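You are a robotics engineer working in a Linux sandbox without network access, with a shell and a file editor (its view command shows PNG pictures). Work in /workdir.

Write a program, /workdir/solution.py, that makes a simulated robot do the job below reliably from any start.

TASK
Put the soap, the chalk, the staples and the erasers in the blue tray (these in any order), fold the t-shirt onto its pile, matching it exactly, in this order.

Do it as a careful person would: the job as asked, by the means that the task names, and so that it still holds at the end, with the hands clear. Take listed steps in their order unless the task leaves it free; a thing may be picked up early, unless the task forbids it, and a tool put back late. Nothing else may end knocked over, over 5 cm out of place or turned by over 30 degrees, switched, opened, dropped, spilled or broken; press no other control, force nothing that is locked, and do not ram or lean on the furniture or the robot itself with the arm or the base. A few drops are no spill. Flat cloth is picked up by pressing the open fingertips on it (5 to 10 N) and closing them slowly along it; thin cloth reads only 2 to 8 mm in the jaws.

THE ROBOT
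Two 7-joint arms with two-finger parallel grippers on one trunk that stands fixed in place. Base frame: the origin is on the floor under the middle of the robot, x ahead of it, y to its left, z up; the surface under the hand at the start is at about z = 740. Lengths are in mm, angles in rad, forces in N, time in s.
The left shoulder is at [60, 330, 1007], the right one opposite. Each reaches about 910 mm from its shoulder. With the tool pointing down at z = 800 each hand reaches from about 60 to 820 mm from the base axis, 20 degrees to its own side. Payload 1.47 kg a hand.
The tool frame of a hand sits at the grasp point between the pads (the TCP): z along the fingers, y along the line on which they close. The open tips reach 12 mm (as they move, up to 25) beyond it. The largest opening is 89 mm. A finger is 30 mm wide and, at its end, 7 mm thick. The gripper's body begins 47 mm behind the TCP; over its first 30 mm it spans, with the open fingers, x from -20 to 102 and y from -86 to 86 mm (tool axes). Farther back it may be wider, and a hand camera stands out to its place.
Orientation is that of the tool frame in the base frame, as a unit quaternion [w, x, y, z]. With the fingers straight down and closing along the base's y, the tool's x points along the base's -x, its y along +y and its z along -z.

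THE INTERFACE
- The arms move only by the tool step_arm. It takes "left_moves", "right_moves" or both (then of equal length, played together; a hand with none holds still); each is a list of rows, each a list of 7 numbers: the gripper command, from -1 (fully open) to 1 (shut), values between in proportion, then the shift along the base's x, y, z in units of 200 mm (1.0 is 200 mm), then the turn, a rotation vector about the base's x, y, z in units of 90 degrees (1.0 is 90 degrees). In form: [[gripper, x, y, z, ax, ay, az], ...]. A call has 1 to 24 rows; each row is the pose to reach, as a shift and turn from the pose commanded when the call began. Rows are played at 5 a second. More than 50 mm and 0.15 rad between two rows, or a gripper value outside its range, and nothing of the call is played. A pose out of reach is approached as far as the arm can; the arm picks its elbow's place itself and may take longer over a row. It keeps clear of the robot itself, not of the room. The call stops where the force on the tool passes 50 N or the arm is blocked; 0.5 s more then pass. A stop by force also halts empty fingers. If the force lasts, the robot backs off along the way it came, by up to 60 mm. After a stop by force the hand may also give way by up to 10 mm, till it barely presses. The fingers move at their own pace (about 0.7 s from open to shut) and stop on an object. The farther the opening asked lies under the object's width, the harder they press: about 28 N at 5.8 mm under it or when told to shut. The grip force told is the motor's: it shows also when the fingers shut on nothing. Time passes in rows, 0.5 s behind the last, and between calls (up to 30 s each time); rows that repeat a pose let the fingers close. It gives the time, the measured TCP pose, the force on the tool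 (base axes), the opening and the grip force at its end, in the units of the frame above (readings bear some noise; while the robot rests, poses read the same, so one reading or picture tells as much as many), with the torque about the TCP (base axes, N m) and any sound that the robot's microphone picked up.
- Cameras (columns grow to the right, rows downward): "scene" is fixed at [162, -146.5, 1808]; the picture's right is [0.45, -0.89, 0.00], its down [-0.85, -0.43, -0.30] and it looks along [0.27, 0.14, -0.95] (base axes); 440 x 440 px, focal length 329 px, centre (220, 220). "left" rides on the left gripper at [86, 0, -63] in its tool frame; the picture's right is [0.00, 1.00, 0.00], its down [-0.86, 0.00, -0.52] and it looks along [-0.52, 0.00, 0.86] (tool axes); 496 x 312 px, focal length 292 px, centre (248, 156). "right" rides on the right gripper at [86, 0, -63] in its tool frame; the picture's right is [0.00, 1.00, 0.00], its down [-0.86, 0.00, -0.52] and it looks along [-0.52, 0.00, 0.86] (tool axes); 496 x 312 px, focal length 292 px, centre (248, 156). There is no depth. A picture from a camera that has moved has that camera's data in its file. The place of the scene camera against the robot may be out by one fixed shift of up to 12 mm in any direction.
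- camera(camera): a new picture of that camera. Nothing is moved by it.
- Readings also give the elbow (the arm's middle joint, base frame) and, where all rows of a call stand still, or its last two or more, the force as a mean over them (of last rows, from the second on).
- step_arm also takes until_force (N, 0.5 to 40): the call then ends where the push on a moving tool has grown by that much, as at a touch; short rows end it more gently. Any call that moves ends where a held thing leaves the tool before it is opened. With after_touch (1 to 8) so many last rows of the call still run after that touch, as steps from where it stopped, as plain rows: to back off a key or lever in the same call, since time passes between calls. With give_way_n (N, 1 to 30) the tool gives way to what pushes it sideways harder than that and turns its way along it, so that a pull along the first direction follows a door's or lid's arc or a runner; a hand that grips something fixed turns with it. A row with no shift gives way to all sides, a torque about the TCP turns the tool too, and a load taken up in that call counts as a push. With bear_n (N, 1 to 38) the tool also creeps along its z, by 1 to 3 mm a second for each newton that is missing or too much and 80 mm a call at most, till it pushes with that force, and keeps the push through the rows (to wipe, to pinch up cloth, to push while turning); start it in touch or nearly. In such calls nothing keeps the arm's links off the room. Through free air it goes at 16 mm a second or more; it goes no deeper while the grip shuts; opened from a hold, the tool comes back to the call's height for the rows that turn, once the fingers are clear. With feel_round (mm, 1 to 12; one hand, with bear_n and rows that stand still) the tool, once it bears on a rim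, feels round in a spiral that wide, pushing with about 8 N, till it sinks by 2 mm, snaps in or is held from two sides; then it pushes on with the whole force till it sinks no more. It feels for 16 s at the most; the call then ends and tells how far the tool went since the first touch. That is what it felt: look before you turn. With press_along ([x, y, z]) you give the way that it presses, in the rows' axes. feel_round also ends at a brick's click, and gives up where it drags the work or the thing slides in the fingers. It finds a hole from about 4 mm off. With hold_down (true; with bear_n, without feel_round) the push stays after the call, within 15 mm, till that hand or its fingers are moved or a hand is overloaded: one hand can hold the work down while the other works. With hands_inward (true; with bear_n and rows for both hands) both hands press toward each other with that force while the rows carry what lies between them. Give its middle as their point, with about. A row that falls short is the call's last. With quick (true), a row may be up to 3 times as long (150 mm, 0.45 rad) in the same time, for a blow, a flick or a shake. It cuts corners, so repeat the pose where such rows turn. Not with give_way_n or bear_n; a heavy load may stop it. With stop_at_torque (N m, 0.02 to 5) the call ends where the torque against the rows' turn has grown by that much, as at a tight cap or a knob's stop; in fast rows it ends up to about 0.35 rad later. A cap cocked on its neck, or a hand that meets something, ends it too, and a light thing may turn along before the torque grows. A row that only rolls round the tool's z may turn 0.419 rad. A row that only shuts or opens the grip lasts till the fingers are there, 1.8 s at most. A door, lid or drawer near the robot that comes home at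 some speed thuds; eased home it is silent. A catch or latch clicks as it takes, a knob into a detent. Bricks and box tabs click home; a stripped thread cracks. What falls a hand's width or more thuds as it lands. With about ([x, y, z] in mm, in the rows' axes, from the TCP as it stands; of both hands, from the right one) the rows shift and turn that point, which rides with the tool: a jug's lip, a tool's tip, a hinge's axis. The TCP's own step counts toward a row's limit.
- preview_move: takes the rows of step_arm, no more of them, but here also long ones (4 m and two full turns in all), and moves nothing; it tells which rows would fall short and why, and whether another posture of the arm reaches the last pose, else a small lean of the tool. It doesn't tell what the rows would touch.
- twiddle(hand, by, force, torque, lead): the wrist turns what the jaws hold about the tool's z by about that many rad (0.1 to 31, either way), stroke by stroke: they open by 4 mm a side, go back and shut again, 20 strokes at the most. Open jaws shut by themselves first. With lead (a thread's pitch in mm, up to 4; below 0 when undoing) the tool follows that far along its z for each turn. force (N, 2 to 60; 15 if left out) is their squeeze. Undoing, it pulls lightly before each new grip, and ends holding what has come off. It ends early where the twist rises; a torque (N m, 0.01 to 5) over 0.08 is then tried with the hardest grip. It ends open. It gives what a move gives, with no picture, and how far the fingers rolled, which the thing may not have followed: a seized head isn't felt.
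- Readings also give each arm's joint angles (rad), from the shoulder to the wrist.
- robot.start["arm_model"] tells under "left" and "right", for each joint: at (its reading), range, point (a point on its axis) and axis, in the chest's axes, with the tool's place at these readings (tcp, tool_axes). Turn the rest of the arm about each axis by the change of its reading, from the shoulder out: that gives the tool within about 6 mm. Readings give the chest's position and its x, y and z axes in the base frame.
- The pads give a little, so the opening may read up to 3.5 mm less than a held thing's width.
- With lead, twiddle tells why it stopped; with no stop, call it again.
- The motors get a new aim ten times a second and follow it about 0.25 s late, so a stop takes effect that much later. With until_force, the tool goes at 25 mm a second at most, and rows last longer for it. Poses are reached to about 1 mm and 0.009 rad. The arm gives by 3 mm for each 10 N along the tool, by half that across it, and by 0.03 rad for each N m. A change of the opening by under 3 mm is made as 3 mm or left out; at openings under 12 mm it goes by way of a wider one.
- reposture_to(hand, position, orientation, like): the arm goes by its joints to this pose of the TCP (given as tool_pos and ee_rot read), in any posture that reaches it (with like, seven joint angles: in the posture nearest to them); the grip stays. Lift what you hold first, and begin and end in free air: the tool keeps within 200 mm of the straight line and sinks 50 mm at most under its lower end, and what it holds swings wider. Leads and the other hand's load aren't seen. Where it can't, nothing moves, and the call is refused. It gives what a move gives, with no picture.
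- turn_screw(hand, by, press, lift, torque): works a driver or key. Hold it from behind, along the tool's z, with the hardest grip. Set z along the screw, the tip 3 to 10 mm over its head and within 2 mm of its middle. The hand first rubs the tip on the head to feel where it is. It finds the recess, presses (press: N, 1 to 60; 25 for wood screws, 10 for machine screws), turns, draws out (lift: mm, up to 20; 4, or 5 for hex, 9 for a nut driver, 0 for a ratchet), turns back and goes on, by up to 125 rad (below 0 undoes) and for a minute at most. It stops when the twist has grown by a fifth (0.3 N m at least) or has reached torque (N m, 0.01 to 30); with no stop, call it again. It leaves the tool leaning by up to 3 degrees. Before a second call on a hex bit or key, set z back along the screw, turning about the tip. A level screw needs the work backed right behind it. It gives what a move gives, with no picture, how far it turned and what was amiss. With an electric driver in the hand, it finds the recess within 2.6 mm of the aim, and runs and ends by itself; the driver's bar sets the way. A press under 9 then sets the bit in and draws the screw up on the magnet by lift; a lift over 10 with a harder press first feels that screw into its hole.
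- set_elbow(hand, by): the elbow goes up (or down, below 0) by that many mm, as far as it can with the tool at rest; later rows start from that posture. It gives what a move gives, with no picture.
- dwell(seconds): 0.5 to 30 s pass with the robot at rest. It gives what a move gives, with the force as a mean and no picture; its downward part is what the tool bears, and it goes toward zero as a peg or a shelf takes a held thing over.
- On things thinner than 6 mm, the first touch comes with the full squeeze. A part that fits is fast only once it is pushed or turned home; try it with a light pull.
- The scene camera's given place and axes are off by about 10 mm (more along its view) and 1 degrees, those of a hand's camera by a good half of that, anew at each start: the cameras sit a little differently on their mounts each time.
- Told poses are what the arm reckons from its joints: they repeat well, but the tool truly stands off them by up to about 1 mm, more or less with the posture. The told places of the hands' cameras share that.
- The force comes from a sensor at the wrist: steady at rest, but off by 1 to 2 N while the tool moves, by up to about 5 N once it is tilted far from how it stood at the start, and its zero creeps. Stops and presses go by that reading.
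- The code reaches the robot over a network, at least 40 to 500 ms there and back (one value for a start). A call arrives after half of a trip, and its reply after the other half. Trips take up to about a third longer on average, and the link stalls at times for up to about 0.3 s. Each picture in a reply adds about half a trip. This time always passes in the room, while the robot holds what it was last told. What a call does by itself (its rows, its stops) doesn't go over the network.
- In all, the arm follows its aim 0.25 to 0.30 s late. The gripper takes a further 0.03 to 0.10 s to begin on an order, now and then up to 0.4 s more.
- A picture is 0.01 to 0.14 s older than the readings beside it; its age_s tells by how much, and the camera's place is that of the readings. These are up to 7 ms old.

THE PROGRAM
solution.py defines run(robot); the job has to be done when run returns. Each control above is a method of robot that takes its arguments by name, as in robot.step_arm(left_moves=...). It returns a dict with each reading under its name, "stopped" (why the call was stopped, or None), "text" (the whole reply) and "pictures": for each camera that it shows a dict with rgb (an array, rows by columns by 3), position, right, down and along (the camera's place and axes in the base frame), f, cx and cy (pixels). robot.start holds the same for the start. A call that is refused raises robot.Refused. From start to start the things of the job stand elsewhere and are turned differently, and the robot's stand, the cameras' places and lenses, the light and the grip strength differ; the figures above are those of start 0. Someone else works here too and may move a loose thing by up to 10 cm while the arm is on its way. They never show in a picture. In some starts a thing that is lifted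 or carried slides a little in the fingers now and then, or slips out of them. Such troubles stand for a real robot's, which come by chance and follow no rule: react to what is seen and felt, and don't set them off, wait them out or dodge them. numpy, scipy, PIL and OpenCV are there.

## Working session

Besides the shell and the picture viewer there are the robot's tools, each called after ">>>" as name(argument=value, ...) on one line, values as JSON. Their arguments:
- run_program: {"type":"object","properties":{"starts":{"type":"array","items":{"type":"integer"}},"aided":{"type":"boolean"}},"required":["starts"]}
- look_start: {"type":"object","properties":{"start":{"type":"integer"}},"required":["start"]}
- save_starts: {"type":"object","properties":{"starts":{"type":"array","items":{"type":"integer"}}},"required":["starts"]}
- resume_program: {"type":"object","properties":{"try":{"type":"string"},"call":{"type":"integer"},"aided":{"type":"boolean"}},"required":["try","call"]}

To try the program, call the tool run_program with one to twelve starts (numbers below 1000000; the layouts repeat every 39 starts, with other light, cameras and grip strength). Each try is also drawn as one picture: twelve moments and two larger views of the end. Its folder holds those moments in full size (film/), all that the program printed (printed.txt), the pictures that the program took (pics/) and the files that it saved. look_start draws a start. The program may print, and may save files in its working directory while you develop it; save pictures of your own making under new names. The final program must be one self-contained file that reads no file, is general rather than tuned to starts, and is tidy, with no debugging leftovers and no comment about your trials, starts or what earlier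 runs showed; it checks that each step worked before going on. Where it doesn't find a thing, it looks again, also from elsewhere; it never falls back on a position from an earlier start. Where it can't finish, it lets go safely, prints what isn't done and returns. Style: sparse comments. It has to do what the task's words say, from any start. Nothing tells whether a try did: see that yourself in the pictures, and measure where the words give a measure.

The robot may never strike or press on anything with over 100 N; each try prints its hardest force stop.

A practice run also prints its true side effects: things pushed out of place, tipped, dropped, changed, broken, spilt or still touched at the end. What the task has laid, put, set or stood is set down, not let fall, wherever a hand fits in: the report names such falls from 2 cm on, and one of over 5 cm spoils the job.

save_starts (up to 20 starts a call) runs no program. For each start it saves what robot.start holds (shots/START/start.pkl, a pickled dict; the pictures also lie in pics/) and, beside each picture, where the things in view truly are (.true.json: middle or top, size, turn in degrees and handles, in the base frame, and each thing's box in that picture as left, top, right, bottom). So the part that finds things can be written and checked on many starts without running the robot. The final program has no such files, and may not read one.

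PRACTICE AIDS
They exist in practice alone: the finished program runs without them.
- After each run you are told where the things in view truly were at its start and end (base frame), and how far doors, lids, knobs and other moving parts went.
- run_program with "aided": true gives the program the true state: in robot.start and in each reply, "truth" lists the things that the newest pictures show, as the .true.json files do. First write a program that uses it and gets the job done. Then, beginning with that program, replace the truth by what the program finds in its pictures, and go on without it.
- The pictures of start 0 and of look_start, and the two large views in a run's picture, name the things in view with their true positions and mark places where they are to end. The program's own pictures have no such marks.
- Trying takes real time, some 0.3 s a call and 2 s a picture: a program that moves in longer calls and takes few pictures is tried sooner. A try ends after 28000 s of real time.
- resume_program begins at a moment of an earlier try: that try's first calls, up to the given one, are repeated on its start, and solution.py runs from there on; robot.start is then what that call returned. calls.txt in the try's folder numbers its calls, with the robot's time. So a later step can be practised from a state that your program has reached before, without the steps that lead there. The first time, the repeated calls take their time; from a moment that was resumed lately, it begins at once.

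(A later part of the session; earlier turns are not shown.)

View /workdir/v/a.png

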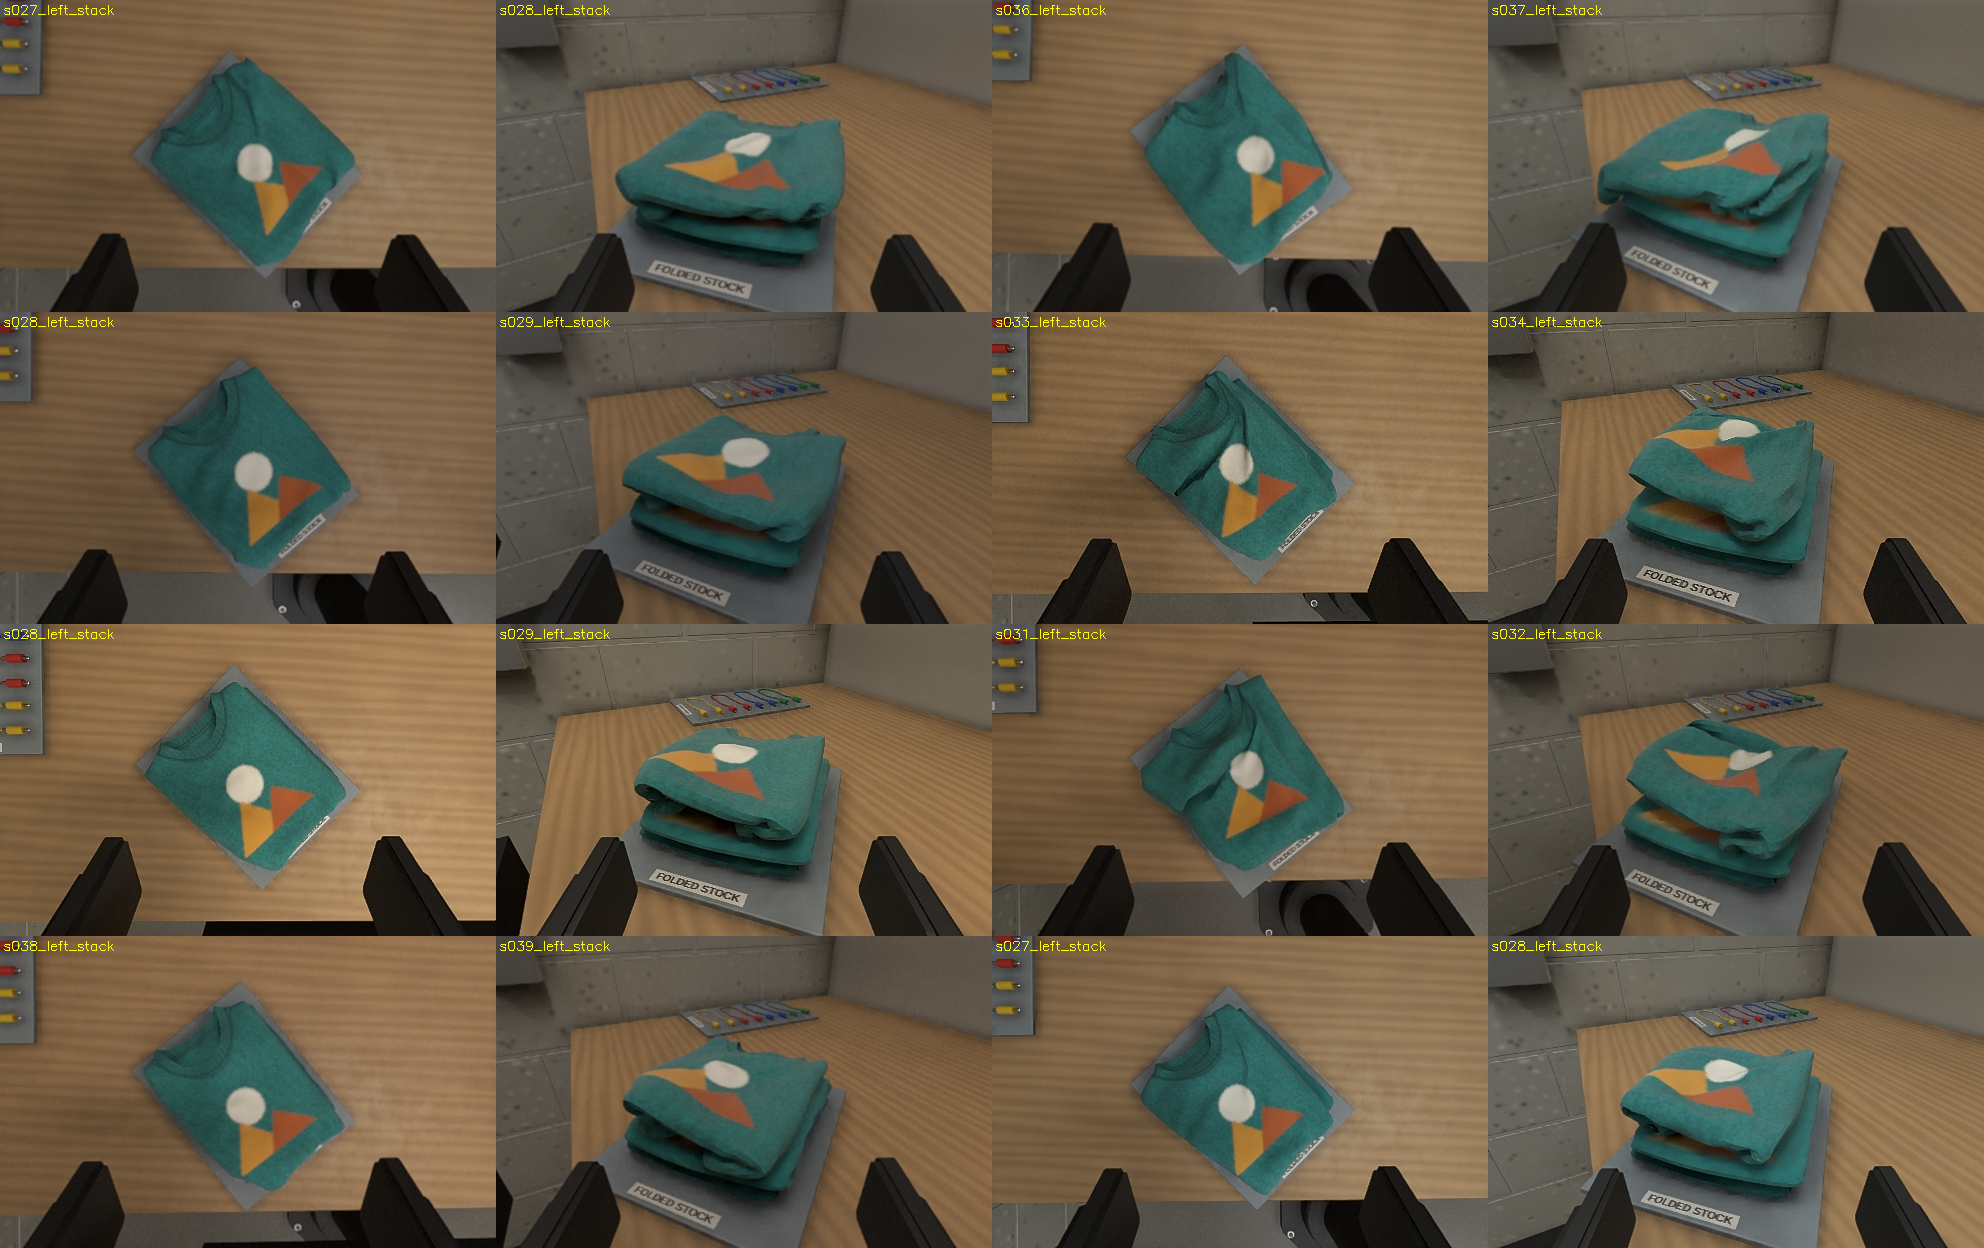

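```bash
cd /workdir; for s in 0 3 7 9 14 17 18 23; do echo "== $s"; sed -n '/missing/,$p' runs/017_start$s/log.txt | grep -v -e repost -e "truth folded" -e "truth pile" -e unti | sed -E 's/F\[[^]]*\] //g; s/array//g' | cut -c1-200; done
```

```text
== 0
[173|118] missing []
[178|122] home [529.59 564.8 ] 0.1296680427759906 pile [532.65 560.53] 0.1446680427759906
[182|124]    collar [536. 172.] 1.5 area 27972 hills 0
[280|140]    bear l:[659, 121, 746] o4.4
[404|152] long -> [787.23 375.76]
[440|162]    bear l:[493, 154, 744] o3.1
[605|176] long -> [787.23 375.76]
[646|187]    bear l:[791, 385, 746] o3.1 r:[428, 96, 744] o2.1
[749|200] diag -> None
[754|203]    collar [353. 253.] 0.39 area 99912 hills 89
[784|211]    bear l:[412, 338, 743] o2.3 r:[351, 150, 744] o2.3
[894|224] shoulders -> (([-0.97,  0.25]), ([357.23, 244.06]))
[899|227]    Body {'print_width': 79.62, 'skew': -0.06, 'up': ([-0.97,  0.23]), 'drop': 241.12, 'middle': ([531.29, 190.27]), 'sides': ([149.49, 149.4 ])}
[899|227]    collar [335. 260.] 0.49 area 135256 hills 445
[927|235]    bear l:[389, 351, 745] o2.3 r:[334, 158, 744] o2.3
[1036|248] shoulders -> (([-0.97,  0.25]), ([357.23, 244.06]))
[1042|253]    Body {'print_width': 89.44, 'skew': -0.04, 'up': ([-0.98,  0.2 ]), 'drop': 241.43, 'middle': ([531.62, 202.31]), 'sides': ([155.14, 153.91])}
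[1042|253]    collar [336. 252.] 0.81 area 133312 hills 548
[1069|259]    bear l:[382, 345, 744] o2.3 r:[339, 147, 744] o3.1
[1190|272] shoulders -> (([-0.97,  0.25]), ([357.23, 244.06]))
[1196|276]    Body {'print_width': 91.76, 'skew': 0.01, 'up': ([-0.96,  0.28]), 'drop': 243.53, 'middle': ([518.56, 195.14]), 'sides': ([149.21, 153.5 ])}
[1276|288]    bear l:[558, 324, 744] o6.8 r:[485, 71, 744] o3.1
[1375|299] half -> [537.23  88.72]
[1380|303]   truth [[377.0, -15.0, 758.0], [691.0, -26.0, 759.0], [724.0, 125.0, 747.0], [393.0, 155.0, 753.0]] 775.0 [549.0, 178.0, 743.0] 0.49
[1380|303]    Half {'up': ([0.03, 1.  ]), 'fold': ([536.38, -31.01]), 'length': 217.52, 'sun': 97.07, 'sides': ([161.71, 160.18])}
[1398|315] shove -> True
[1415|327] shove -> True
[1422|332] board [450.52 389.14] 0.8214394279678805 pile [455.6  387.81] 0.8364394279678805
[1426|335]   truth [[377.0, -15.0, 758.0], [691.0, -26.0, 759.0], [724.0, 125.0, 747.0], [393.0, 155.0, 753.0]] 775.0 [549.0, 178.0, 743.0] 0.49
[1426|335]    Half {'up': ([0.03, 1.  ]), 'fold': ([536.19, -31.35]), 'length': 217.01, 'sun': 97.13, 'sides': ([161.54, 160.75])}
[1510|343]    bear l:[641, 145, 746] o3.6 r:[637, 0, 752] o4.4
[1676|351]    bear l:[641, 146, 746] o8.1 r:[634, 0, 752] o7.5
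[2040|368] stack -> True
[2051|376]   truth [[319.0, 376.0, 814.0], [457.0, 252.0, 821.0], [594.0, 393.0, 812.0], [454.0, 521.0, 796.0]] 830.0 [527.0, 463.0, 791.0] 0.3
[2054|379]   truth [[319.0, 376.0, 814.0], [457.0, 252.0, 821.0], [594.0, 393.0, 812.0], [454.0, 521.0, 796.0]] 830.0 [527.0, 463.0, 791.0] 0.3
[2103|393] shove -> True
[2129|406] shove -> True
[2132|408]   truth [[421.0, 640.0, 814.0], [448.0, 456.0, 820.0], [644.0, 478.0, 811.0], [617.0, 665.0, 795.0]] 830.0 [637.0, 574.0, 791.0] 0.29
[2132|408] board [0.93 0.1 ] -0.0013159472130506722
== 3
[173|118] missing []
[179|122] home [562.64 507.38] -0.0599736687510181 pile [564.72 503.33] -0.0449736687510181
[183|124]    collar [595. 208.] 2.1 area 25512 hills 0
[226|130]    bear l:[734, 104, 752] o2.8
[367|143] long -> [840.73 331.49]
[397|154]    bear l:[524, 146, 743] o4.4
[540|166] long -> [840.73 331.49]
[580|177]    bear l:[860, 323, 751] o4.4 r:[532, 48, 744] o2.3
[735|190] diag -> None
[745|197]    collar [498. -30.] 0.29 area 93168 hills 0
[772|204]    bear l:[423, 41, 744] o3.2 r:[603, -48, 744] o2.3
[908|218] shoulders -> (([-0.97,  0.25]), ([410.73, 199.79]))
[914|223]    Body {'print_width': 84.9, 'skew': 0.1, 'up': ([-0.98,  0.21]), 'drop': 232.69, 'middle': ([585.19, 171.26]), 'sides': ([136.08, 156.72])}
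[914|223]    collar [386. 223.] 0.29 area 124208 hills 507
[957|237]    bear l:[447, 310, 743] o3.7 r:[390, 121, 744] o3.2
[1098|250] shoulders -> (([-0.97,  0.25]), ([410.73, 199.79]))
[1103|254]    Body {'print_width': 83.95, 'skew': 0.0, 'up': ([-0.98,  0.21]), 'drop': 244.69, 'middle': ([573.08, 158.32]), 'sides': ([137.1 , 163.11])}
[1103|254]    collar [382. 203.] 0.73 area 127312 hills 486
[1129|261]    bear l:[434, 294, 743] o3.2 r:[393, 96, 744] o3.2
[1277|275] shoulders -> (([-0.97,  0.25]), ([410.73, 199.79]))
[1282|278]    Body {'print_width': 88.77, 'skew': 0.02, 'up': ([-0.97,  0.24]), 'drop': 245.7, 'middle': ([571.21, 163.38]), 'sides': ([141.18, 163.5 ])}
[1282|278]    collar [387. 215.] 0.77 area 127416 hills 531
[1299|285]    bear l:[795, 252, 749] o0.0
[1344|292]    bear l:[798, 251, 747] o0.7
[1392|298]    bear l:[795, 250, 747] o3.9
[1639|313] long -> [840.73 331.49]
[1701|324]    bear l:[848, 326, 749] o3.9 r:[520, 54, 744] o2.3
[1883|337] diag -> None
[1895|344]    collar [505. -30.] 0.45 area 100124 hills 498
[1932|352]    bear l:[424, 38, 744] o3.7 r:[608, -46, 744] o2.1
[2070|366] shoulders -> (([-0.97,  0.25]), ([410.73, 199.79]))
[2075|371]    Body {'print_width': 85.91, 'skew': 0.02, 'up': ([-0.98,  0.2 ]), 'drop': 239.53, 'middle': ([585.51, 170.2 ]), 'sides': ([135.78, 151.36])}
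[2075|371]    collar [390. 217.] 0.31 area 125924 hills 518
[2100|382]    bear l:[444, 309, 745] o3.2 r:[399, 117, 743] o3.7
[2198|397] shoulders -> (([-0.97,  0.25]), ([410.73, 199.79]))
[2203|401]    Body {'print_width': 88.29, 'skew': -0.04, 'up': ([-0.97,  0.25]), 'drop': 241.09, 'middle': ([570.61, 151.32]), 'sides': ([135.62, 162.23])}
[2203|401]    collar [386. 212.] 0.59 area 128252 hills 547
[2248|412]    bear l:[439, 304, 744] o3.9 r:[395, 108, 743] o3.7
[2335|426] shoulders -> (([-0.97,  0.25]), ([410.73, 199.79]))
[2340|430]    Body {'print_width': 91.78, 'skew': -0.05, 'up': ([-0.98,  0.22]), 'drop': 241.66, 'middle': ([570.04, 158.28]), 'sides': ([140.33, 158.16])}
[2404|440]    bear l:[602, 295, 744] o4.8 r:[546, 40, 743] o3.9
[2515|450] half -> [555.   57.6]
[2521|454]   truth [[370.0, 95.0, 768.0], [398.0, -48.0, 760.0], [709.0, -54.0, 747.0], [713.0, 109.0, 765.0]] 777.0 [578.0, 148.0, 742.0] 0.47
[2521|454]    Half {'up': ([0.02, 1.  ]), 'fold': ([547.04, -55.87]), 'length': 211.02, 'sun': 99.8, 'sides': ([148.37, 163.64])}
[2537|466] shove -> True
[2555|478] shove -> True
[2561|483] board [492.55 329.5 ] 0.6646690433538902 pile [496.79 327.84] 0.6796690433538902
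[2564|485]   truth [[370.0, 95.0, 768.0], [398.0, -48.0, 760.0], [709.0, -54.0, 747.0], [713.0, 109.0, 765.0]] 777.0 [578.0, 148.0, 742.0] 0.47
[2564|485]    Half {'up': ([0.02, 1.  ]), 'fold': ([546.51, -56.74]), 'length': 211.65, 'sun': 99.86, 'sides': ([149.74, 164.18])}
[2636|496]    bear l:[641, 125, 746] o3.7 r:[637, -26, 753] o3.7
[2703|503]    bear l:[639, 126, 746] o8.1 r:[636, -25, 751] o7.1
[2896|521]   STOP None ['left hand out of reach, approached as far as the arm can: row 2 (row 2: the arm is stretched; short by 14.0 mm and 0.0 rad)'] [('l', [614.0, 318.0, 829.0], [0.394, 1.319, -0.3
[2896|521] stack -> True
[2914|530]   truth [[347.0, 341.0, 770.0], [467.0, 215.0, 811.0], [632.0, 338.0, 812.0], [502.0, 463.0, 801.0]] 837.0 [588.0, 375.0, 795.0] 0.29
[2918|533]   truth [[347.0, 341.0, 770.0], [467.0, 215.0, 811.0], [632.0, 338.0, 812.0], [502.0, 463.0, 801.0]] 837.0 [588.0, 375.0, 795.0] 0.29
[2967|547] shove -> True
[2998|559] shove -> True
[3003|562]   truth [[461.0, 612.0, 769.0], [469.0, 437.0, 810.0], [674.0, 423.0, 811.0], [658.0, 603.0, 800.0]] 837.0 [665.0, 480.0, 794.0] 0.28
[3003|562] board [1.78 0.45] 0.003801061784007874
== 7
[183|128] missing []
[188|132] home [529.6  520.22] -0.07978532569195619 pile [532.15 515.62] -0.06478532569195619
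[193|134]    collar [541. 131.] 1.55 area 28564 hills 0
[284|144]    bear l:[538, 247, 745] o7.1
[435|157] long -> [787.16 325.62]
[472|168]    bear l:[512, 92, 743] o3.2
[568|180] long -> [787.16 325.62]
[607|192]    bear l:[793, 322, 745] o4.4 r:[379, 162, 743] o3.2
[730|204] diag -> None
[742|212]    collar [469. -19.] 0.27 area 98648 hills 562
[771|219]    bear l:[394, 53, 745] o3.2 r:[571, -27, 743] o2.4
[879|232] shoulders -> (([-0.97,  0.25]), ([357.16, 193.93]))
[884|236]    Body {'print_width': 83.55, 'skew': 0.04, 'up': ([-0.99,  0.17]), 'drop': 233.36, 'middle': ([531.1 , 158.69]), 'sides': ([142.14, 154.21])}
[884|236]    collar [332. 207.] 0.45 area 123840 hills 505
[916|246]    bear l:[388, 293, 743] o3.6 r:[336, 105, 743] o2.4
[1029|258] shoulders -> (([-0.97,  0.25]), ([357.16, 193.93]))
[1034|262]    Body {'print_width': 96.1, 'skew': 0.05, 'up': ([-0.98,  0.18]), 'drop': 238.92, 'middle': ([528.86, 170.  ]), 'sides': ([143.8 , 158.54])}
[1105|274]    bear l:[557, 308, 743] o3.6 r:[508, 47, 743] o5.3
[1228|286] half -> [537.16  33.03]
[1233|289]   truth [[381.0, -67.0, 754.0], [700.0, -76.0, 761.0], [698.0, 92.0, 753.0], [375.0, 90.0, 751.0]] 776.0 [546.0, 126.0, 744.0] 0.49
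[1233|289]    Half {'up': ([0.03, 1.  ]), 'fold': ([539.7 , -84.02]), 'length': 216.23, 'sun': 97.97, 'sides': ([161.14, 159.28])}
[1249|300] shove -> True
[1269|314] shove -> True
[1274|318] board [446.53 322.89] 0.7138159444402912 pile [451.61 321.48] 0.7288159444402912
[1277|321]   truth [[381.0, -67.0, 754.0], [700.0, -76.0, 761.0], [698.0, 92.0, 753.0], [375.0, 90.0, 751.0]] 776.0 [546.0, 126.0, 744.0] 0.49
[1277|321]    Half {'up': ([0.03, 1.  ]), 'fold': ([538.83, -84.18]), 'length': 215.44, 'sun': 97.43, 'sides': ([160.36, 159.66])}
[1347|331]    bear l:[644, 87, 744] o2.4 r:[640, -54, 751] o4.4
[1460|338]    bear l:[645, 87, 746] o7.7 r:[637, -54, 751] o7.1
[1858|354] stack -> True
[1867|361]   truth [[324.0, 304.0, 819.0], [434.0, 188.0, 813.0], [590.0, 313.0, 807.0], [466.0, 458.0, 795.0]] 832.0 [530.0, 390.0, 791.0] 0.28
[1872|364]   truth [[324.0, 304.0, 819.0], [434.0, 188.0, 813.0], [590.0, 313.0, 807.0], [466.0, 458.0, 795.0]] 832.0 [530.0, 390.0, 791.0] 0.28
[1973|380] shove -> True
[1998|392] shove -> True
[2001|394]   truth [[422.0, 433.0, 812.0], [621.0, 410.0, 806.0], [638.0, 601.0, 794.0], [427.0, 593.0, 819.0]] 832.0 [634.0, 508.0, 791.0] 0.28
[2001|394] board [ 0.   -2.66] -0.0017836642364865152
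== 9
[177|124] missing []
[183|128] home [471.89 674.63] 0.04542858965487887 pile [473.5  671.28] 0.06042858965487887
[187|132]    collar [499. 361.] 2.08 area 26052 hills 0
[259|144]    bear l:[637, 257, 750] o3.2
[403|158] long -> [760.  475.2]
[450|169]    bear l:[432, 281, 743] o3.8
[575|184] long -> [760.  475.2]
[657|202]    bear l:[776, 482, 746] o2.9 r:[433, 200, 743] o2.9
[769|216] diag -> None
[776|220]    collar [426. 120.] 0.43 area 93940 hills 0
[851|233]    bear l:[361, 201, 743] o2.6 r:[529, 96, 743] o2.9
[960|247] shoulders -> (([-0.97,  0.25]), ([310.78, 348.41]))
[965|251]    Body {'print_width': 87.36, 'skew': 0.07, 'up': ([-0.97,  0.24]), 'drop': 239.9, 'middle': ([493.57, 306.43]), 'sides': ([150.99, 146.38])}
[965|251]    collar [294. 356.] 0.75 area 130796 hills 545
[992|259]    bear l:[346, 452, 743] o1.9 r:[290, 254, 744] o2.6
[1114|274] shoulders -> (([-0.97,  0.25]), ([310.78, 348.41]))
[1119|278]    Body {'print_width': 89.82, 'skew': 0.03, 'up': ([-0.98,  0.19]), 'drop': 238.18, 'middle': ([492.42, 304.44]), 'sides': ([154.64, 141.47])}
[1119|278]    collar [295. 348.] 0.74 area 131852 hills 541
[1151|287]    bear l:[343, 443, 743] o1.9 r:[296, 245, 743] o2.6
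[1260|300] shoulders -> (([-0.97,  0.25]), ([310.78, 348.41]))
[1265|304]    Body {'print_width': 81.22, 'skew': -0.0, 'up': ([-0.98,  0.17]), 'drop': 241.29, 'middle': ([491.53, 298.74]), 'sides': ([150.77, 150.11])}
[1265|304]    collar [293. 343.] 0.9 area 132172 hills 465
[1286|311]    bear l:[661, 151, 743] o2.9
[1377|325] long -> [760.  475.2]
[1452|337]    bear l:[759, 464, 745] o3.8 r:[384, 229, 744] o2.6
[1713|352] diag -> None
[1719|356]    collar [435. 308.] 2.25 area 57036 hills 211
[1757|364]    bear l:[674, 103, 744] o2.9
[1948|380] long -> [760.  475.2]
[1990|392]    bear l:[772, 472, 746] o3.2 r:[431, 136, 744] o2.9
[2084|404] diag -> None
[2090|408]    collar [354. 352.] 0.35 area 92284 hills 0
[2136|419]    bear l:[413, 434, 745] o2.9 r:[360, 248, 743] o2.9
[2219|432] shoulders -> (([-0.97,  0.25]), ([310.78, 348.41]))
[2224|437]    Body {'print_width': 91.78, 'skew': -0.03, 'up': ([-0.98,  0.21]), 'drop': 234.06, 'middle': ([480.91, 312.88]), 'sides': ([147.39, 151.96])}
[2277|449]    bear l:[511, 444, 744] o4.8 r:[456, 188, 744] o3.8
[2365|462] half -> [490.78 177.77]
[2370|464]   truth [[298.0, 218.0, 773.0], [335.0, 73.0, 767.0], [649.0, 66.0, 762.0], [663.0, 222.0, 743.0]] 779.0 [500.0, 279.0, 742.0] 0.51
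[2370|464]    Half {'up': ([0., 1.]), 'fold': ([491.3 ,  62.09]), 'length': 223.87, 'sun': 104.63, 'sides': ([158.57, 163.46])}
[2388|479] shove -> True
[2411|495] shove -> True
[2417|500] board [434.72 484.87] 0.7858506569653051 pile [438.17 483.48] 0.8008506569653051
[2421|503]   truth [[298.0, 218.0, 773.0], [335.0, 73.0, 767.0], [649.0, 66.0, 762.0], [663.0, 222.0, 743.0]] 779.0 [500.0, 279.0, 742.0] 0.51
[2421|503]    Half {'up': ([0., 1.]), 'fold': ([491.6 ,  61.81]), 'length': 224.12, 'sun': 104.47, 'sides': ([158.87, 163.16])}
[2493|515]    bear l:[582, 250, 744] o1.9 r:[580, 92, 751] o6.4
[2544|520]    bear l:[580, 251, 745] o3.8 r:[581, 93, 751] o6.4
[2604|527]    bear l:[580, 250, 744] o6.1 r:[581, 93, 751] o6.4
[2762|545] stack -> True
[2771|549]   truth [[320.0, 462.0, 827.0], [397.0, 358.0, 810.0], [564.0, 532.0, 792.0], [439.0, 620.0, 815.0]] 840.0 [516.0, 558.0, 791.0] 0.25
[2775|552]   truth [[320.0, 462.0, 827.0], [397.0, 358.0, 810.0], [564.0, 532.0, 792.0], [439.0, 620.0, 815.0]] 840.0 [516.0, 558.0, 791.0] 0.25
[2841|569] shove -> True
[2855|579] shove -> True
[2860|583]   truth [[374.0, 733.0, 828.0], [361.0, 605.0, 811.0], [602.0, 622.0, 790.0], [568.0, 773.0, 814.0]] 840.0 [584.0, 674.0, 791.0] 0.25
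[2860|583] board [0.84 0.04] 0.0014281702787807687
== 14
[157|109] missing []
[167|117] home [400.28 567.7 ] -0.029435191351533392 pile [399.72 564.81] -0.014435191351533393
[172|120]    collar [558. 241.] 1.56 area 28712 hills 0
[266|131]    bear l:[564, 121, 746] o2.4
[404|144] long -> [760.   384.78]
[468|155]    bear l:[435, 170, 745] o2.9
[570|167] long -> [760.   384.78]
[620|180]    bear l:[772, 386, 745] o4.3 r:[380, 129, 743] o2.9
[723|192] diag -> None
[728|196]    collar [355. 272.] 0.68 area 93472 hills 21
[821|210]    bear l:[421, 350, 743] o3.6 r:[356, 166, 742] o3.6
[931|222] shoulders -> (([-0.97,  0.25]), ([310.  , 258.19]))
[937|226]    Body {'print_width': 80.52, 'skew': -0.01, 'up': ([-0.97,  0.25]), 'drop': 234.29, 'middle': ([475.63, 207.  ]), 'sides': ([149.04, 153.7 ])}
[937|226]    collar [268. 280.] 0.72 area 134000 hills 543
[980|235]    bear l:[333, 362, 743] o3.1 r:[281, 173, 742] o3.6
[1099|248] shoulders -> (([-0.97,  0.25]), ([310.  , 258.19]))
[1107|252]    Body {'print_width': 82.0, 'skew': -0.06, 'up': ([-0.97,  0.25]), 'drop': 238.91, 'middle': ([468.18, 209.81]), 'sides': ([142.66, 154.2 ])}
[1107|252]    collar [267. 273.] 0.64 area 128780 hills 544
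[1196|265]    bear l:[330, 359, 743] o3.6 r:[280, 170, 743] o4.8
[1305|277] shoulders -> (([-0.97,  0.25]), ([310.  , 258.19]))
[1311|281]    Body {'print_width': 96.1, 'skew': -0.04, 'up': ([-0.97,  0.23]), 'drop': 237.0, 'middle': ([466.72, 213.63]), 'sides': ([150.43, 156.71])}
[1406|294]    bear l:[500, 350, 743] o7.2 r:[438, 86, 743] o3.6
[1597|304] half -> [490.   103.87]
[1601|307]   truth [[289.0, 138.0, 747.0], [336.0, -11.0, 765.0], [651.0, -10.0, 760.0], [697.0, 123.0, 749.0]] 770.0 [492.0, 198.0, 742.0] 0.52
[1601|307]    Half {'up': ([-0.01,  1.  ]), 'fold': ([489.29, -17.55]), 'length': 221.09, 'sun': 102.05, 'sides': ([157.2 , 164.76])}
[1616|319] shove -> True
[1638|332] shove -> True
[1645|337] board [420.23 386.09] 0.7832019843364114 pile [421.94 383.69] 0.7982019843364114
[1650|340]   truth [[289.0, 138.0, 747.0], [336.0, -11.0, 765.0], [651.0, -10.0, 760.0], [697.0, 123.0, 749.0]] 770.0 [492.0, 198.0, 742.0] 0.52
[1650|340]    Half {'up': ([-0.01,  1.  ]), 'fold': ([489.35, -17.62]), 'length': 219.81, 'sun': 101.89, 'sides': ([157.27, 164.69])}
[1857|354]    bear l:[578, 166, 745] o7.9 r:[579, 17, 751] o7.6
[2070|371] stack -> True
[2078|378]   truth [[299.0, 352.0, 829.0], [397.0, 256.0, 812.0], [548.0, 403.0, 809.0], [424.0, 531.0, 795.0]] 838.0 [493.0, 464.0, 791.0] 0.27
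[2084|381]   truth [[299.0, 352.0, 829.0], [397.0, 256.0, 812.0], [548.0, 403.0, 809.0], [424.0, 531.0, 795.0]] 838.0 [493.0, 464.0, 791.0] 0.27
[2133|397] shove -> True
[2154|407] shove -> True
[2157|409]   truth [[292.0, 631.0, 830.0], [292.0, 494.0, 812.0], [503.0, 488.0, 809.0], [507.0, 667.0, 794.0]] 838.0 [507.0, 571.0, 791.0] 0.26
[2157|409] board [ 1.45 -0.83] 0.013101672149918503
== 17
[216|154] missing []
[221|159] home [577.11 461.08] -0.0380339984918569 pile [579.31 457.01] -0.023033998491856902
[225|161]    collar [588.  73.] 1.42 area 28404 hills 0
[275|169]    bear l:[716, 21, 747] o3.3
[403|182] long -> [839.32 282.78]
[466|193]    bear l:[564, 39, 743] o3.0
[578|206] long -> [839.32 282.78]
[689|223]    bear l:[854, 283, 749] o3.0 r:[445, 54, 745] o7.8
[811|236] diag -> None
[816|240]    collar [397. 144.] 0.43 area 110972 hills 323
[853|250]    bear l:[454, 235, 743] o3.3 r:[404, 40, 743] o3.3
[990|264] shoulders -> (([-0.97,  0.25]), ([409.32, 151.09]))
[1001|270]    Body {'print_width': 92.2, 'skew': -0.06, 'up': ([-0.97,  0.25]), 'drop': 231.64, 'middle': ([577.15, 108.4 ]), 'sides': ([156.53, 147.62])}
[1050|280]    bear l:[611, 234, 743] o3.7 r:[546, -25, 743] o4.1
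[1167|292] half -> [555.     6.49]
[1172|295]   truth [[398.0, 72.0, 751.0], [396.0, -107.0, 747.0], [713.0, -109.0, 746.0], [742.0, 47.0, 759.0]] 777.0 [557.0, 107.0, 742.0] 0.51
[1172|295]    Half {'up': ([0.01, 1.  ]), 'fold': ([ 553.9 , -111.26]), 'length': 225.84, 'sun': 101.95, 'sides': ([157.08, 161.03])}
[1190|309] shove -> True
[1208|322] shove -> True
[1218|329] board [495.25 293.81] 0.6652028829034257 pile [499.55 292.13] 0.6802028829034256
[1222|333]   truth [[398.0, 72.0, 751.0], [396.0, -107.0, 747.0], [713.0, -109.0, 746.0], [742.0, 47.0, 759.0]] 777.0 [557.0, 107.0, 742.0] 0.51
[1222|333]    Half {'up': ([0.01, 1.  ]), 'fold': ([ 553.81, -111.37]), 'length': 226.27, 'sun': 101.78, 'sides': ([157.02, 161.11])}
[1287|344]    bear l:[656, 74, 743] o4.1 r:[654, -77, 751] o8.1
[1534|357]    bear l:[653, 75, 743] o6.7 r:[654, -77, 751] o8.1
[1937|376]   STOP None ['left hand out of reach, approached as far as the arm can: row 2 (row 2: the arm is stretched; short by 17.0 mm and 0.0 rad)'] [('l', [615.0, 275.0, 829.0], [0.421, 1.312, -0.2
[1937|376] stack -> True
[1959|380]   truth [[383.0, 293.0, 823.0], [453.0, 157.0, 808.0], [639.0, 266.0, 808.0], [514.0, 425.0, 816.0]] 845.0 [590.0, 344.0, 791.0] 0.29
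[1963|383]   truth [[383.0, 293.0, 823.0], [453.0, 157.0, 808.0], [639.0, 266.0, 808.0], [514.0, 425.0, 816.0]] 845.0 [590.0, 344.0, 791.0] 0.29
[2019|397] shove -> True
[2050|410] shove -> True
[2054|413]   truth [[460.0, 381.0, 806.0], [672.0, 347.0, 806.0], [678.0, 550.0, 815.0], [492.0, 531.0, 822.0]] 844.0 [685.0, 439.0, 791.0] 0.28
[2054|413] board [ 0.24 -0.44] 0.006264534549356118
== 18
[178|120] missing []
[183|125] home [450.21 550.16] -0.06249505463508814 pile [453.   545.86] -0.047495054635088144
[189|128]    collar [493. 183.] 1.6 area 28480 hills 0
[317|145]    bear l:[490, 299, 745] o7.6
[493|157] long -> [760.   374.44]
[582|175]    bear l:[513, 108, 744] o7.6
[679|187] long -> [760.   374.44]
[717|198]    bear l:[477, 117, 744] o2.7
[826|210] long -> [760.   374.44]
[934|226]    bear l:[776, 378, 745] o8.0 r:[418, 171, 743] o2.7
[1095|240] diag -> None
[1101|243]    collar [534. 310.] 2.51 area 52664 hills 0
[1142|252]    bear l:[464, 403, 744] o2.7
[1290|264] long -> [760.   374.44]
[1364|278]    bear l:[398, 184, 744] o3.6
[1528|291] long -> [760.   374.44]
[1594|300]    bear l:[452, 107, 744] o4.4
[1782|311] long -> [760.   374.44]
[1794|317] diag -> None
[1799|321]    collar [641. 215.] 2.32 area 53672 hills 0
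[1921|332]    bear l:[444, 202, 746] o7.6
[2063|346] long -> [760.   374.44]
[2094|355]    bear l:[460, 122, 745] o3.1
[2173|368] long -> [760.   374.44]
[2207|379]    bear l:[437, 170, 744] o3.6
[2278|392] long -> [760.   374.44]
[2352|410]    bear l:[753, 375, 743] o6.1 r:[419, 94, 743] o6.1
[2450|422] diag -> None
[2455|425]    collar [506.  -6.] 0.91 area 93564 hills 463
[2538|438]    bear l:[420, 56, 742] o3.1 r:[612, 5, 743] o6.1
[2642|451] shoulders -> (([-0.97,  0.25]), ([310.  , 247.84]))
[2648|455]    Body {'print_width': 92.2, 'skew': -0.03, 'up': ([-0.97,  0.23]), 'drop': 224.35, 'middle': ([476.61, 202.21]), 'sides': ([143.52, 149.53])}
[2765|478]    bear l:[508, 329, 743] o4.8 r:[450, 83, 743] o5.7
[2845|488] half -> [490.   100.72]
[2850|491]   truth [[333.0, -8.0, 755.0], [652.0, -10.0, 762.0], [705.0, 132.0, 746.0], [305.0, 156.0, 745.0]] 767.0 [497.0, 210.0, 744.0] 0.53
[2850|491]    Half {'up': ([-0.,  1.]), 'fold': ([493.17, -16.5 ]), 'length': 229.21, 'sun': 99.92, 'sides': ([161.17, 158.83])}
[2867|504] shove -> True
[2884|516] shove -> True
[2889|520] board [421.36 386.32] 0.6677141608692043 pile [426.31 384.98] 0.6827141608692043
[2892|522]   truth [[333.0, -8.0, 755.0], [652.0, -10.0, 762.0], [705.0, 132.0, 746.0], [305.0, 156.0, 745.0]] 767.0 [497.0, 210.0, 744.0] 0.53
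[2892|522]    Half {'up': ([0., 1.]), 'fold': ([493.25, -17.08]), 'length': 229.88, 'sun': 100.15, 'sides': ([161.28, 158.74])}
[2979|535]    bear l:[583, 173, 745] o6.3 r:[584, 18, 750] o6.7
[3137|552] stack -> True
[3142|556]   truth [[302.0, 353.0, 831.0], [378.0, 253.0, 807.0], [550.0, 386.0, 803.0], [459.0, 519.0, 811.0]] 840.0 [506.0, 458.0, 793.0] 0.27
[3146|558]   truth [[302.0, 353.0, 831.0], [378.0, 253.0, 807.0], [550.0, 386.0, 803.0], [459.0, 519.0, 811.0]] 840.0 [506.0, 458.0, 793.0] 0.27
[3190|572] shove -> True
[3214|582] shove -> True
[3219|585]   truth [[330.0, 476.0, 806.0], [547.0, 461.0, 803.0], [568.0, 620.0, 811.0], [341.0, 601.0, 832.0]] 840.0 [563.0, 544.0, 793.0] 0.26
[3219|585] board [ 1.47 -4.54] -0.006681072591009807
== 23
[172|119] missing []
[177|123] home [524.42 557.09] 0.06936213892317965 pile [526.94 553.06] 0.08436213892317965
[181|126]    collar [542. 263.] 1.98 area 26068 hills 0
[254|138]    bear l:[683, 157, 752] o3.9
[391|151] long -> [787.51 368.28]
[427|162]    bear l:[483, 170, 743] o3.9
[560|176] long -> [787.51 368.28]
[595|188]    bear l:[803, 367, 749] o3.3 r:[474, 89, 743] o2.4
[696|200] diag -> None
[703|204]    collar [450.  11.] 0.26 area 92464 hills 0
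[776|216]    bear l:[380, 86, 745] o3.3 r:[552, -8, 742] o2.7
[900|229] shoulders -> (([-0.97,  0.25]), ([357.51, 236.58]))
[907|234]    Body {'print_width': 84.9, 'skew': 0.05, 'up': ([-0.97,  0.23]), 'drop': 240.85, 'middle': ([534.44, 208.67]), 'sides': ([141.24, 161.91])}
[907|234]    collar [333. 259.] 0.43 area 131696 hills 519
[931|241]    bear l:[388, 348, 745] o3.3 r:[335, 155, 743] o2.4
[1064|255] shoulders -> (([-0.97,  0.25]), ([357.51, 236.58]))
[1069|258]    Body {'print_width': 85.51, 'skew': 0.01, 'up': ([-0.98,  0.18]), 'drop': 242.68, 'middle': ([534.45, 209.51]), 'sides': ([142.7 , 161.04])}
[1069|258]    collar [333. 244.] 0.63 area 133992 hills 528
[1100|265]    bear l:[382, 339, 745] o3.3 r:[341, 139, 743] o2.4
[1237|279] shoulders -> (([-0.97,  0.25]), ([357.51, 236.58]))
[1242|283]    Body {'print_width': 95.71, 'skew': 0.01, 'up': ([-0.98,  0.18]), 'drop': 241.82, 'middle': ([531.16, 212.52]), 'sides': ([149.2 , 162.25])}
[1319|301]    bear l:[559, 354, 744] o6.3 r:[509, 86, 743] o3.6
[1411|312] half -> [537.51  81.47]
[1416|316]   truth [[384.0, -27.0, 758.0], [700.0, -25.0, 752.0], [719.0, 128.0, 746.0], [339.0, 115.0, 754.0]] 776.0 [546.0, 172.0, 742.0] 0.5
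[1416|316]    Half {'up': ([0.02, 1.  ]), 'fold': ([535.32, -35.77]), 'length': 218.76, 'sun': 102.64, 'sides': ([158.29, 165.81])}
[1438|330] shove -> True
[1463|347] shove -> True
[1470|351] board [454.49 381.95] 0.7813439247202842 pile [459.04 380.55] 0.7963439247202843
[1474|355]   truth [[384.0, -27.0, 758.0], [700.0, -25.0, 752.0], [719.0, 128.0, 746.0], [339.0, 115.0, 754.0]] 776.0 [546.0, 172.0, 742.0] 0.5
[1474|355]    Half {'up': ([0.02, 1.  ]), 'fold': ([535.28, -35.8 ]), 'length': 218.86, 'sun': 102.72, 'sides': ([158.24, 165.86])}
[1575|364]    bear l:[628, 145, 746] o5.7 r:[625, -4, 750] o4.5
[1952|382] stack -> True
[1962|390]   truth [[332.0, 352.0, 821.0], [419.0, 259.0, 805.0], [584.0, 400.0, 812.0], [460.0, 526.0, 792.0]] 838.0 [525.0, 458.0, 793.0] 0.25
[1968|393]   truth [[332.0, 352.0, 821.0], [419.0, 259.0, 805.0], [584.0, 400.0, 812.0], [460.0, 526.0, 792.0]] 838.0 [525.0, 458.0, 793.0] 0.25
[2035|408] shove -> True
[2066|420] shove -> True
[2072|426]   truth [[412.0, 615.0, 821.0], [421.0, 488.0, 805.0], [638.0, 493.0, 811.0], [622.0, 669.0, 791.0]] 838.0 [628.0, 575.0, 793.0] 0.25
[2072|426] board [-1.03  3.3 ] 0.020805465457234468
```

```bash
cd /workdir; for s in 1 11 19 37; do echo "== $s"; head -1 runs/017_start$s/log.txt; sed -n '/missing/,$p' runs/017_start$s/log.txt | grep -v -e repost -e "truth folded" -e "truth pile" -e unti -e "^  " | sed -E 's/F\[[^]]*\] //g; s/array//g' | cut -c1-220; done
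```

```text
== 1
[0|0] {'slow': 0, 'shoulder': 58, 'bite': 60, 'line': 98, 'pitch': 0.6, 'travel': 260}
[160|113] missing []
[166|118] home [426.74 595.73] -0.008332030033230329 pile [426.85 593.07] 0.0066679699667696705
[171|121]    collar [464. 349.] 2.08 area 25628 hills 0
[242|132]    bear l:[423, 319, 750] o5.6
[382|145] long -> [760.   436.84]
[434|156]    bear l:[514, 164, 743] o4.4
[553|168] long -> [760.   436.84]
[581|178]    bear l:[460, 180, 745] o2.0
[669|191] long -> [760.   436.84]
[713|203]    bear l:[779, 416, 746] o3.6 r:[448, 176, 743] o2.7
[839|217] diag -> None
[844|221]    collar [450. 316.] 2.17 area 58916 hills 0
[876|228]    bear l:[473, 452, 746] o5.3
[1009|243] long -> [760.   436.84]
[1040|252]    bear l:[439, 215, 743] o3.2
[1146|266] long -> [760.   436.84]
[1182|276]    bear l:[391, 282, 744] o2.7
[1299|292] long -> [760.   436.84]
[1335|304]    bear l:[776, 437, 746] o2.7 r:[380, 259, 744] o3.2
[1522|316] diag -> None
[1531|322]    collar [518. 417.] 1.95 area 68988 hills 177
[1638|333]    bear l:[667, 73, 744] o5.3
[1811|346] long -> [760.   436.84]
[1872|357]    bear l:[478, 223, 749] o6.8
[2012|369] long -> [760.   436.84]
[2033|377]    bear l:[460, 211, 744] o3.6
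[2117|391] long -> [760.   436.84]
[2149|401]    bear l:[767, 431, 747] o3.6 r:[453, 169, 746] o3.6
[2221|413] diag -> None
[2225|417]    collar [493.  74.] 0.87 area 84172 hills 0
[2291|433]    bear l:[409, 137, 743] o5.3 r:[597, 88, 745] o2.4
[2402|447] shoulders -> (([ 0.99, -0.15]), ([734.72, 238.93]))
[2408|452]    collar [760. 316.] 2.41 area 89840 hills 82
[2485|464]    bear l:[763, 359, 745] o6.8 r:[706, 117, 750] o4.8
[2579|476] shoulders -> (([-0.97,  0.25]), ([310.  , 310.25]))
[2585|479]    collar [473. 422.] 2.43 area 97824 hills 0
[2636|490]    bear l:[256, 162, 745] o4.1
[2716|501] long -> [760.   436.84]
[2750|512]    bear l:[771, 433, 745] o2.7 r:[450, 137, 744] o2.7
[2840|524] diag -> None
[2845|528]    collar [357.  91.] 2.4 area 99548 hills 0
[2870|537]    bear l:[671, 65, 743] o4.4
[2961|550] long -> [760.   436.84]
[2990|560]    bear l:[765, 454, 746] o3.6 r:[347, 288, 743] o2.7
[3079|572] diag -> None
[3084|577]    collar [364. 141.] 2.56 area 91016 hills 0
[3107|583]    bear l:[474, 456, 744] o6.0
[3202|595] long -> [760.   436.84]
[3251|613]    bear l:[538, 168, 744] o5.3
[3367|626] long -> [760.   436.84]
[3369|629] Traceback (most recent call last):
<run_path>.Failed: dev cap

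== 11
[0|0] {'slow': 1, 'shoulder': 58, 'bite': 76, 'line': 98, 'pitch': 0.6, 'travel': 260}
[188|140] missing []
[200|148] home [433.85 680.01] -0.01699402265472571 pile [434.69 675.47] -0.0019940226547257092
[204|152]    collar [462. 400.] 2.11 area 25932 hills 0
[254|161]    bear l:[511, 221, 746] o4.1
[373|174] long -> [760.   482.19]
[536|194]    bear l:[771, 492, 746] o5.5 r:[420, 251, 746] o3.2
[674|209] diag -> None
[679|213]    collar [385. 326.] 0.77 area 75412 hills 391
[732|223]    bear l:[422, 423, 742] o3.2 r:[406, 219, 744] o3.5
[853|238] shoulders -> (([-0.97,  0.25]), ([310. , 355.6]))
[863|246]    Body {'print_width': 88.77, 'skew': 0.01, 'up': ([-0.97,  0.25]), 'drop': 233.57, 'middle': ([462.47, 299.73]), 'sides': ([152.94, 153.62])}
[863|246]    collar [265. 374.] 0.47 area 132344 hills 497
[916|258]    bear l:[326, 459, 743] o3.5 r:[271, 269, 743] o3.5
[1045|272] shoulders -> (([-0.97,  0.25]), ([310. , 355.6]))
[1055|280]    Body {'print_width': 83.95, 'skew': -0.03, 'up': ([-0.97,  0.23]), 'drop': 240.1, 'middle': ([464.71, 307.75]), 'sides': ([150.15, 151.15])}
[1055|280]    collar [265. 372.] 0.67 area 128184 hills 482
[1140|295]    bear l:[325, 460, 743] o3.2 r:[283, 266, 743] o5.5
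[1274|309] shoulders -> (([-0.97,  0.25]), ([310. , 355.6]))
[1283|316]    Body {'print_width': 78.1, 'skew': -0.04, 'up': ([-0.97,  0.25]), 'drop': 241.55, 'middle': ([454.99, 294.85]), 'sides': ([141.07, 161.09])}
[1283|316]    collar [262. 369.] 0.6 area 127764 hills 470
[1351|331]    bear l:[605, 118, 743] o3.2
[1577|346] long -> [760.   482.19]
[1775|365]    bear l:[773, 483, 747] o3.2 r:[375, 262, 746] o6.7
[1965|379] diag -> None
[1972|385]    collar [638.  76.] 2.21 area 77864 hills 0
[2012|396]    bear l:[707, 144, 743] o4.1
[2109|414] long -> [760.   482.19]
[2148|428]    bear l:[428, 269, 748] o3.5
[2223|442] long -> [760.   482.19]
[2295|464]    bear l:[401, 337, 744] o3.5
[2399|480] long -> [760.   482.19]
[2406|484] diag -> None
[2409|487]    collar [513. 269.] 1.51 area 59220 hills 0
[2507|502]    bear l:[431, 339, 745] o4.9 r:[607, 296, 752] o5.2
[2618|517] shoulders -> (([-0.97,  0.25]), ([310. , 355.6]))
[2624|521]    collar [442. 170.] 2.37 area 83752 hills 135
[2692|536]    bear l:[335, 457, 743] o3.2 r:[265, 269, 743] o4.3
[2813|551] shoulders -> (([ 0.99, -0.15]), ([729.78, 285.02]))
[2826|562]    collar [562. 119.] 0.54 area 92724 hills 0
[2902|583]    bear l:[480, 180, 743] o3.5 r:[665, 115, 745] o3.2
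[2997|598] shoulders -> (([ 0.99, -0.15]), ([729.78, 285.02]))
[3010|609]    Body {'print_width': 96.54, 'skew': 0.01, 'up': ([ 0.97, -0.22]), 'drop': 234.02, 'middle': ([569.21, 336.95]), 'sides': ([154.29, 158.27])}
[3088|633]    bear l:[602, 470, 743] o7.2 r:[539, 203, 744] o6.4
[3182|648] half -> [490.   186.37]
[3185|651] Traceback (most recent call last):
<run_path>.Failed: dev cap

== 19
[0|0] {'slow': 1, 'shoulder': 58, 'bite': 60, 'line': 88, 'pitch': 1.0, 'travel': 260}
[333|239] missing []
[342|247] home [570.16 612.09] 0.06115022814705553 pile [572.13 608.55] 0.07615022814705552
[347|250]    collar [584. 224.] 1.38 area 28256 hills 0
[394|258]    bear l:[711, 172, 747] o3.2
[577|271] long -> [837.38 425.18]
[615|283]    bear l:[555, 183, 743] o3.2
[725|296] long -> [837.38 425.18]
[782|310]    bear l:[840, 425, 750] o3.2 r:[461, 152, 744] o2.8
[905|324] diag -> None
[914|331]    collar [403. 291.] 0.52 area 100936 hills 0
[991|343]    bear l:[465, 378, 743] o3.2 r:[408, 187, 743] o3.6
[1121|356] shoulders -> (([-0.97,  0.25]), ([407.38, 293.48]))
[1127|361]    Body {'print_width': 89.44, 'skew': -0.05, 'up': ([-0.98,  0.2 ]), 'drop': 232.64, 'middle': ([570.87, 242.2 ]), 'sides': ([153.45, 151.25])}
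[1127|361]    collar [359. 295.] 0.64 area 135224 hills 497
[1227|375]    bear l:[418, 383, 743] o3.2 r:[382, 191, 743] o6.4
[1352|388] shoulders -> (([-0.97,  0.25]), ([407.38, 293.48]))
[1360|394]    Body {'print_width': 88.29, 'skew': -0.04, 'up': ([-0.97,  0.24]), 'drop': 234.77, 'middle': ([564.23, 244.62]), 'sides': ([152.24, 156.28])}
[1360|394]    collar [363. 304.] 0.71 area 127476 hills 522
[1470|407]    bear l:[427, 391, 743] o4.8 r:[379, 199, 743] o3.6
[1740|422] shoulders -> (([-0.97,  0.25]), ([407.38, 293.48]))
[1746|426]    Body {'print_width': 92.2, 'skew': -0.02, 'up': ([-0.97,  0.23]), 'drop': 238.89, 'middle': ([564.72, 247.94]), 'sides': ([154.39, 154.71])}
[1878|440]    bear l:[597, 381, 743] o4.4 r:[536, 117, 743] o3.6
[2030|452] half -> [555.   140.27]
[2033|456]   truth [[374.0, 185.0, 761.0], [403.0, 28.0, 759.0], [707.0, 25.0, 765.0], [716.0, 200.0, 752.0]] 773.0 [559.0, 235.0, 742.0] 0.51
[2035|457]   truth [[374.0, 185.0, 761.0], [403.0, 28.0, 759.0], [707.0, 25.0, 765.0], [716.0, 200.0, 752.0]] 773.0 [559.0, 235.0, 742.0] 0.51
[2035|457]    Half {'up': ([0.01, 1.  ]), 'fold': ([553.07,  21.15]), 'length': 219.48, 'sun': 98.13, 'sides': ([159.25, 160.85])}
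[2042|465]   STOP stopped in row 1 (left hand): the force on the tool changed by as much as was asked; the c [] [('l', [748.0, 626.0, 735.0], [-0.286, 1.133, -0.22, 0.958, 0.215, 0.881, -0.422])]
[2045|468] shove -> False
[2049|471] Traceback (most recent call last):
<run_path>.Failed: the pile could not be brought within reach

== 37
[0|0] {'slow': 0, 'shoulder': 58, 'bite': 76, 'line': 88, 'pitch': 1.0, 'travel': 260}
[189|134] missing []
[195|139] home [408.96 464.51] -0.10724281993590618 pile [411.44 460.11] -0.09224281993590618
[200|143]    collar [553.  65.] 2.17 area 24960 hills 0
[251|157]    bear l:[512, 20, 748] o4.1
[389|170] long -> [760.   281.38]
[424|180]    bear l:[440, 45, 745] o2.7
[565|193] long -> [760.   281.38]
[595|202]    bear l:[395, 152, 747] o4.9
[721|216] long -> [760.   281.38]
[826|235]    bear l:[782, 272, 751] o6.5 r:[364, 177, 743] o2.7
[970|248] diag -> None
[979|252]    collar [422. 258.] 2.0 area 69088 hills 267
[1007|260]    bear l:[666, -83, 749] o1.9
[1118|273] long -> [760.   281.38]
[1164|285]    bear l:[400, 39, 749] o4.9
[1301|298] long -> [760.   281.38]
[1353|311]    bear l:[757, 293, 748] o4.3 r:[395, 53, 744] o2.7
[1601|326] diag -> None
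[1607|330]    collar [506. 247.] 1.5 area 61004 hills 221
[1706|338]    bear l:[459, 315, 749] o4.3 r:[489, 169, 749] o5.9
[1934|351] shoulders -> (([-0.97,  0.25]), ([310.  , 154.79]))
[1941|355]    collar [397. 242.] 1.69 area 87836 hills 30
[2036|367]    bear l:[328, 206, 746] o6.5 r:[482, 195, 743] o2.4
[2151|381] shoulders -> (([-0.97,  0.25]), ([310.  , 154.79]))
[2157|384]    collar [290. 175.] 1.73 area 79392 hills 0
[2178|391]    bear l:[410, -53, 744] o3.5
[2254|405] long -> [760.   281.38]
[2283|416]    bear l:[493, 55, 748] o6.8
[2379|429] long -> [760.   281.38]
[2413|443]    bear l:[538, 53, 746] o2.7
[2518|456] long -> [760.   281.38]
[2602|480]    bear l:[766, 271, 746] o6.5 r:[384, 51, 745] o4.1
[2709|493] diag -> None
[2715|496]    collar [468. -85.] 0.64 area 90816 hills 0
[2721|502]   STOP None ['left hand out of reach, approached as far as the arm can: row 1 (row 1: the arm would meet the other arm; short by 5.0 mm and 0.0 rad)'] [('l', [383.0, -21.0, 853.0], [-1.133, -0.4, 1.883, 2.133,
[2754|513]    bear l:[384, -20, 744] o2.4 r:[573, -85, 744] o2.7
[2866|526] shoulders -> (([-0.97,  0.25]), ([310.  , 154.79]))
[2877|535]    collar [266.  70.] 1.63 area 127440 hills 0
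[2903|543]    bear l:[297, 173, 744] o2.4 r:[312, -27, 744] o4.3
[2993|555] shoulders -> (([ 0.99, -0.15]), ([734.72,  83.46]))
[2998|559]    Body {'print_width': 79.85, 'skew': -0.24, 'up': ([0.97, 0.26]), 'drop': 177.42, 'middle': ([545.75, 112.24]), 'sides': ([145.73, 131.93])}
[2998|559]    collar [699. 260.] 2.61 area 107804 hills 469
[3023|568]    bear l:[729, -45, 751] o4.9
[3118|580] long -> [760.   281.38]
[3191|596]    bear l:[774, 281, 748] o5.1 r:[373, 101, 743] o2.4
[3285|610] diag -> None
[3288|614]    collar [310. 173.] 1.58 area 93000 hills 530
[3310|622]    bear l:[381, 255, 744] o3.2 r:[317, 67, 744] o2.4
[3503|636] shoulders -> (([-0.97,  0.25]), ([310.  , 154.79]))
[3512|640] Traceback (most recent call last):
<run_path>.Failed: dev cap
```

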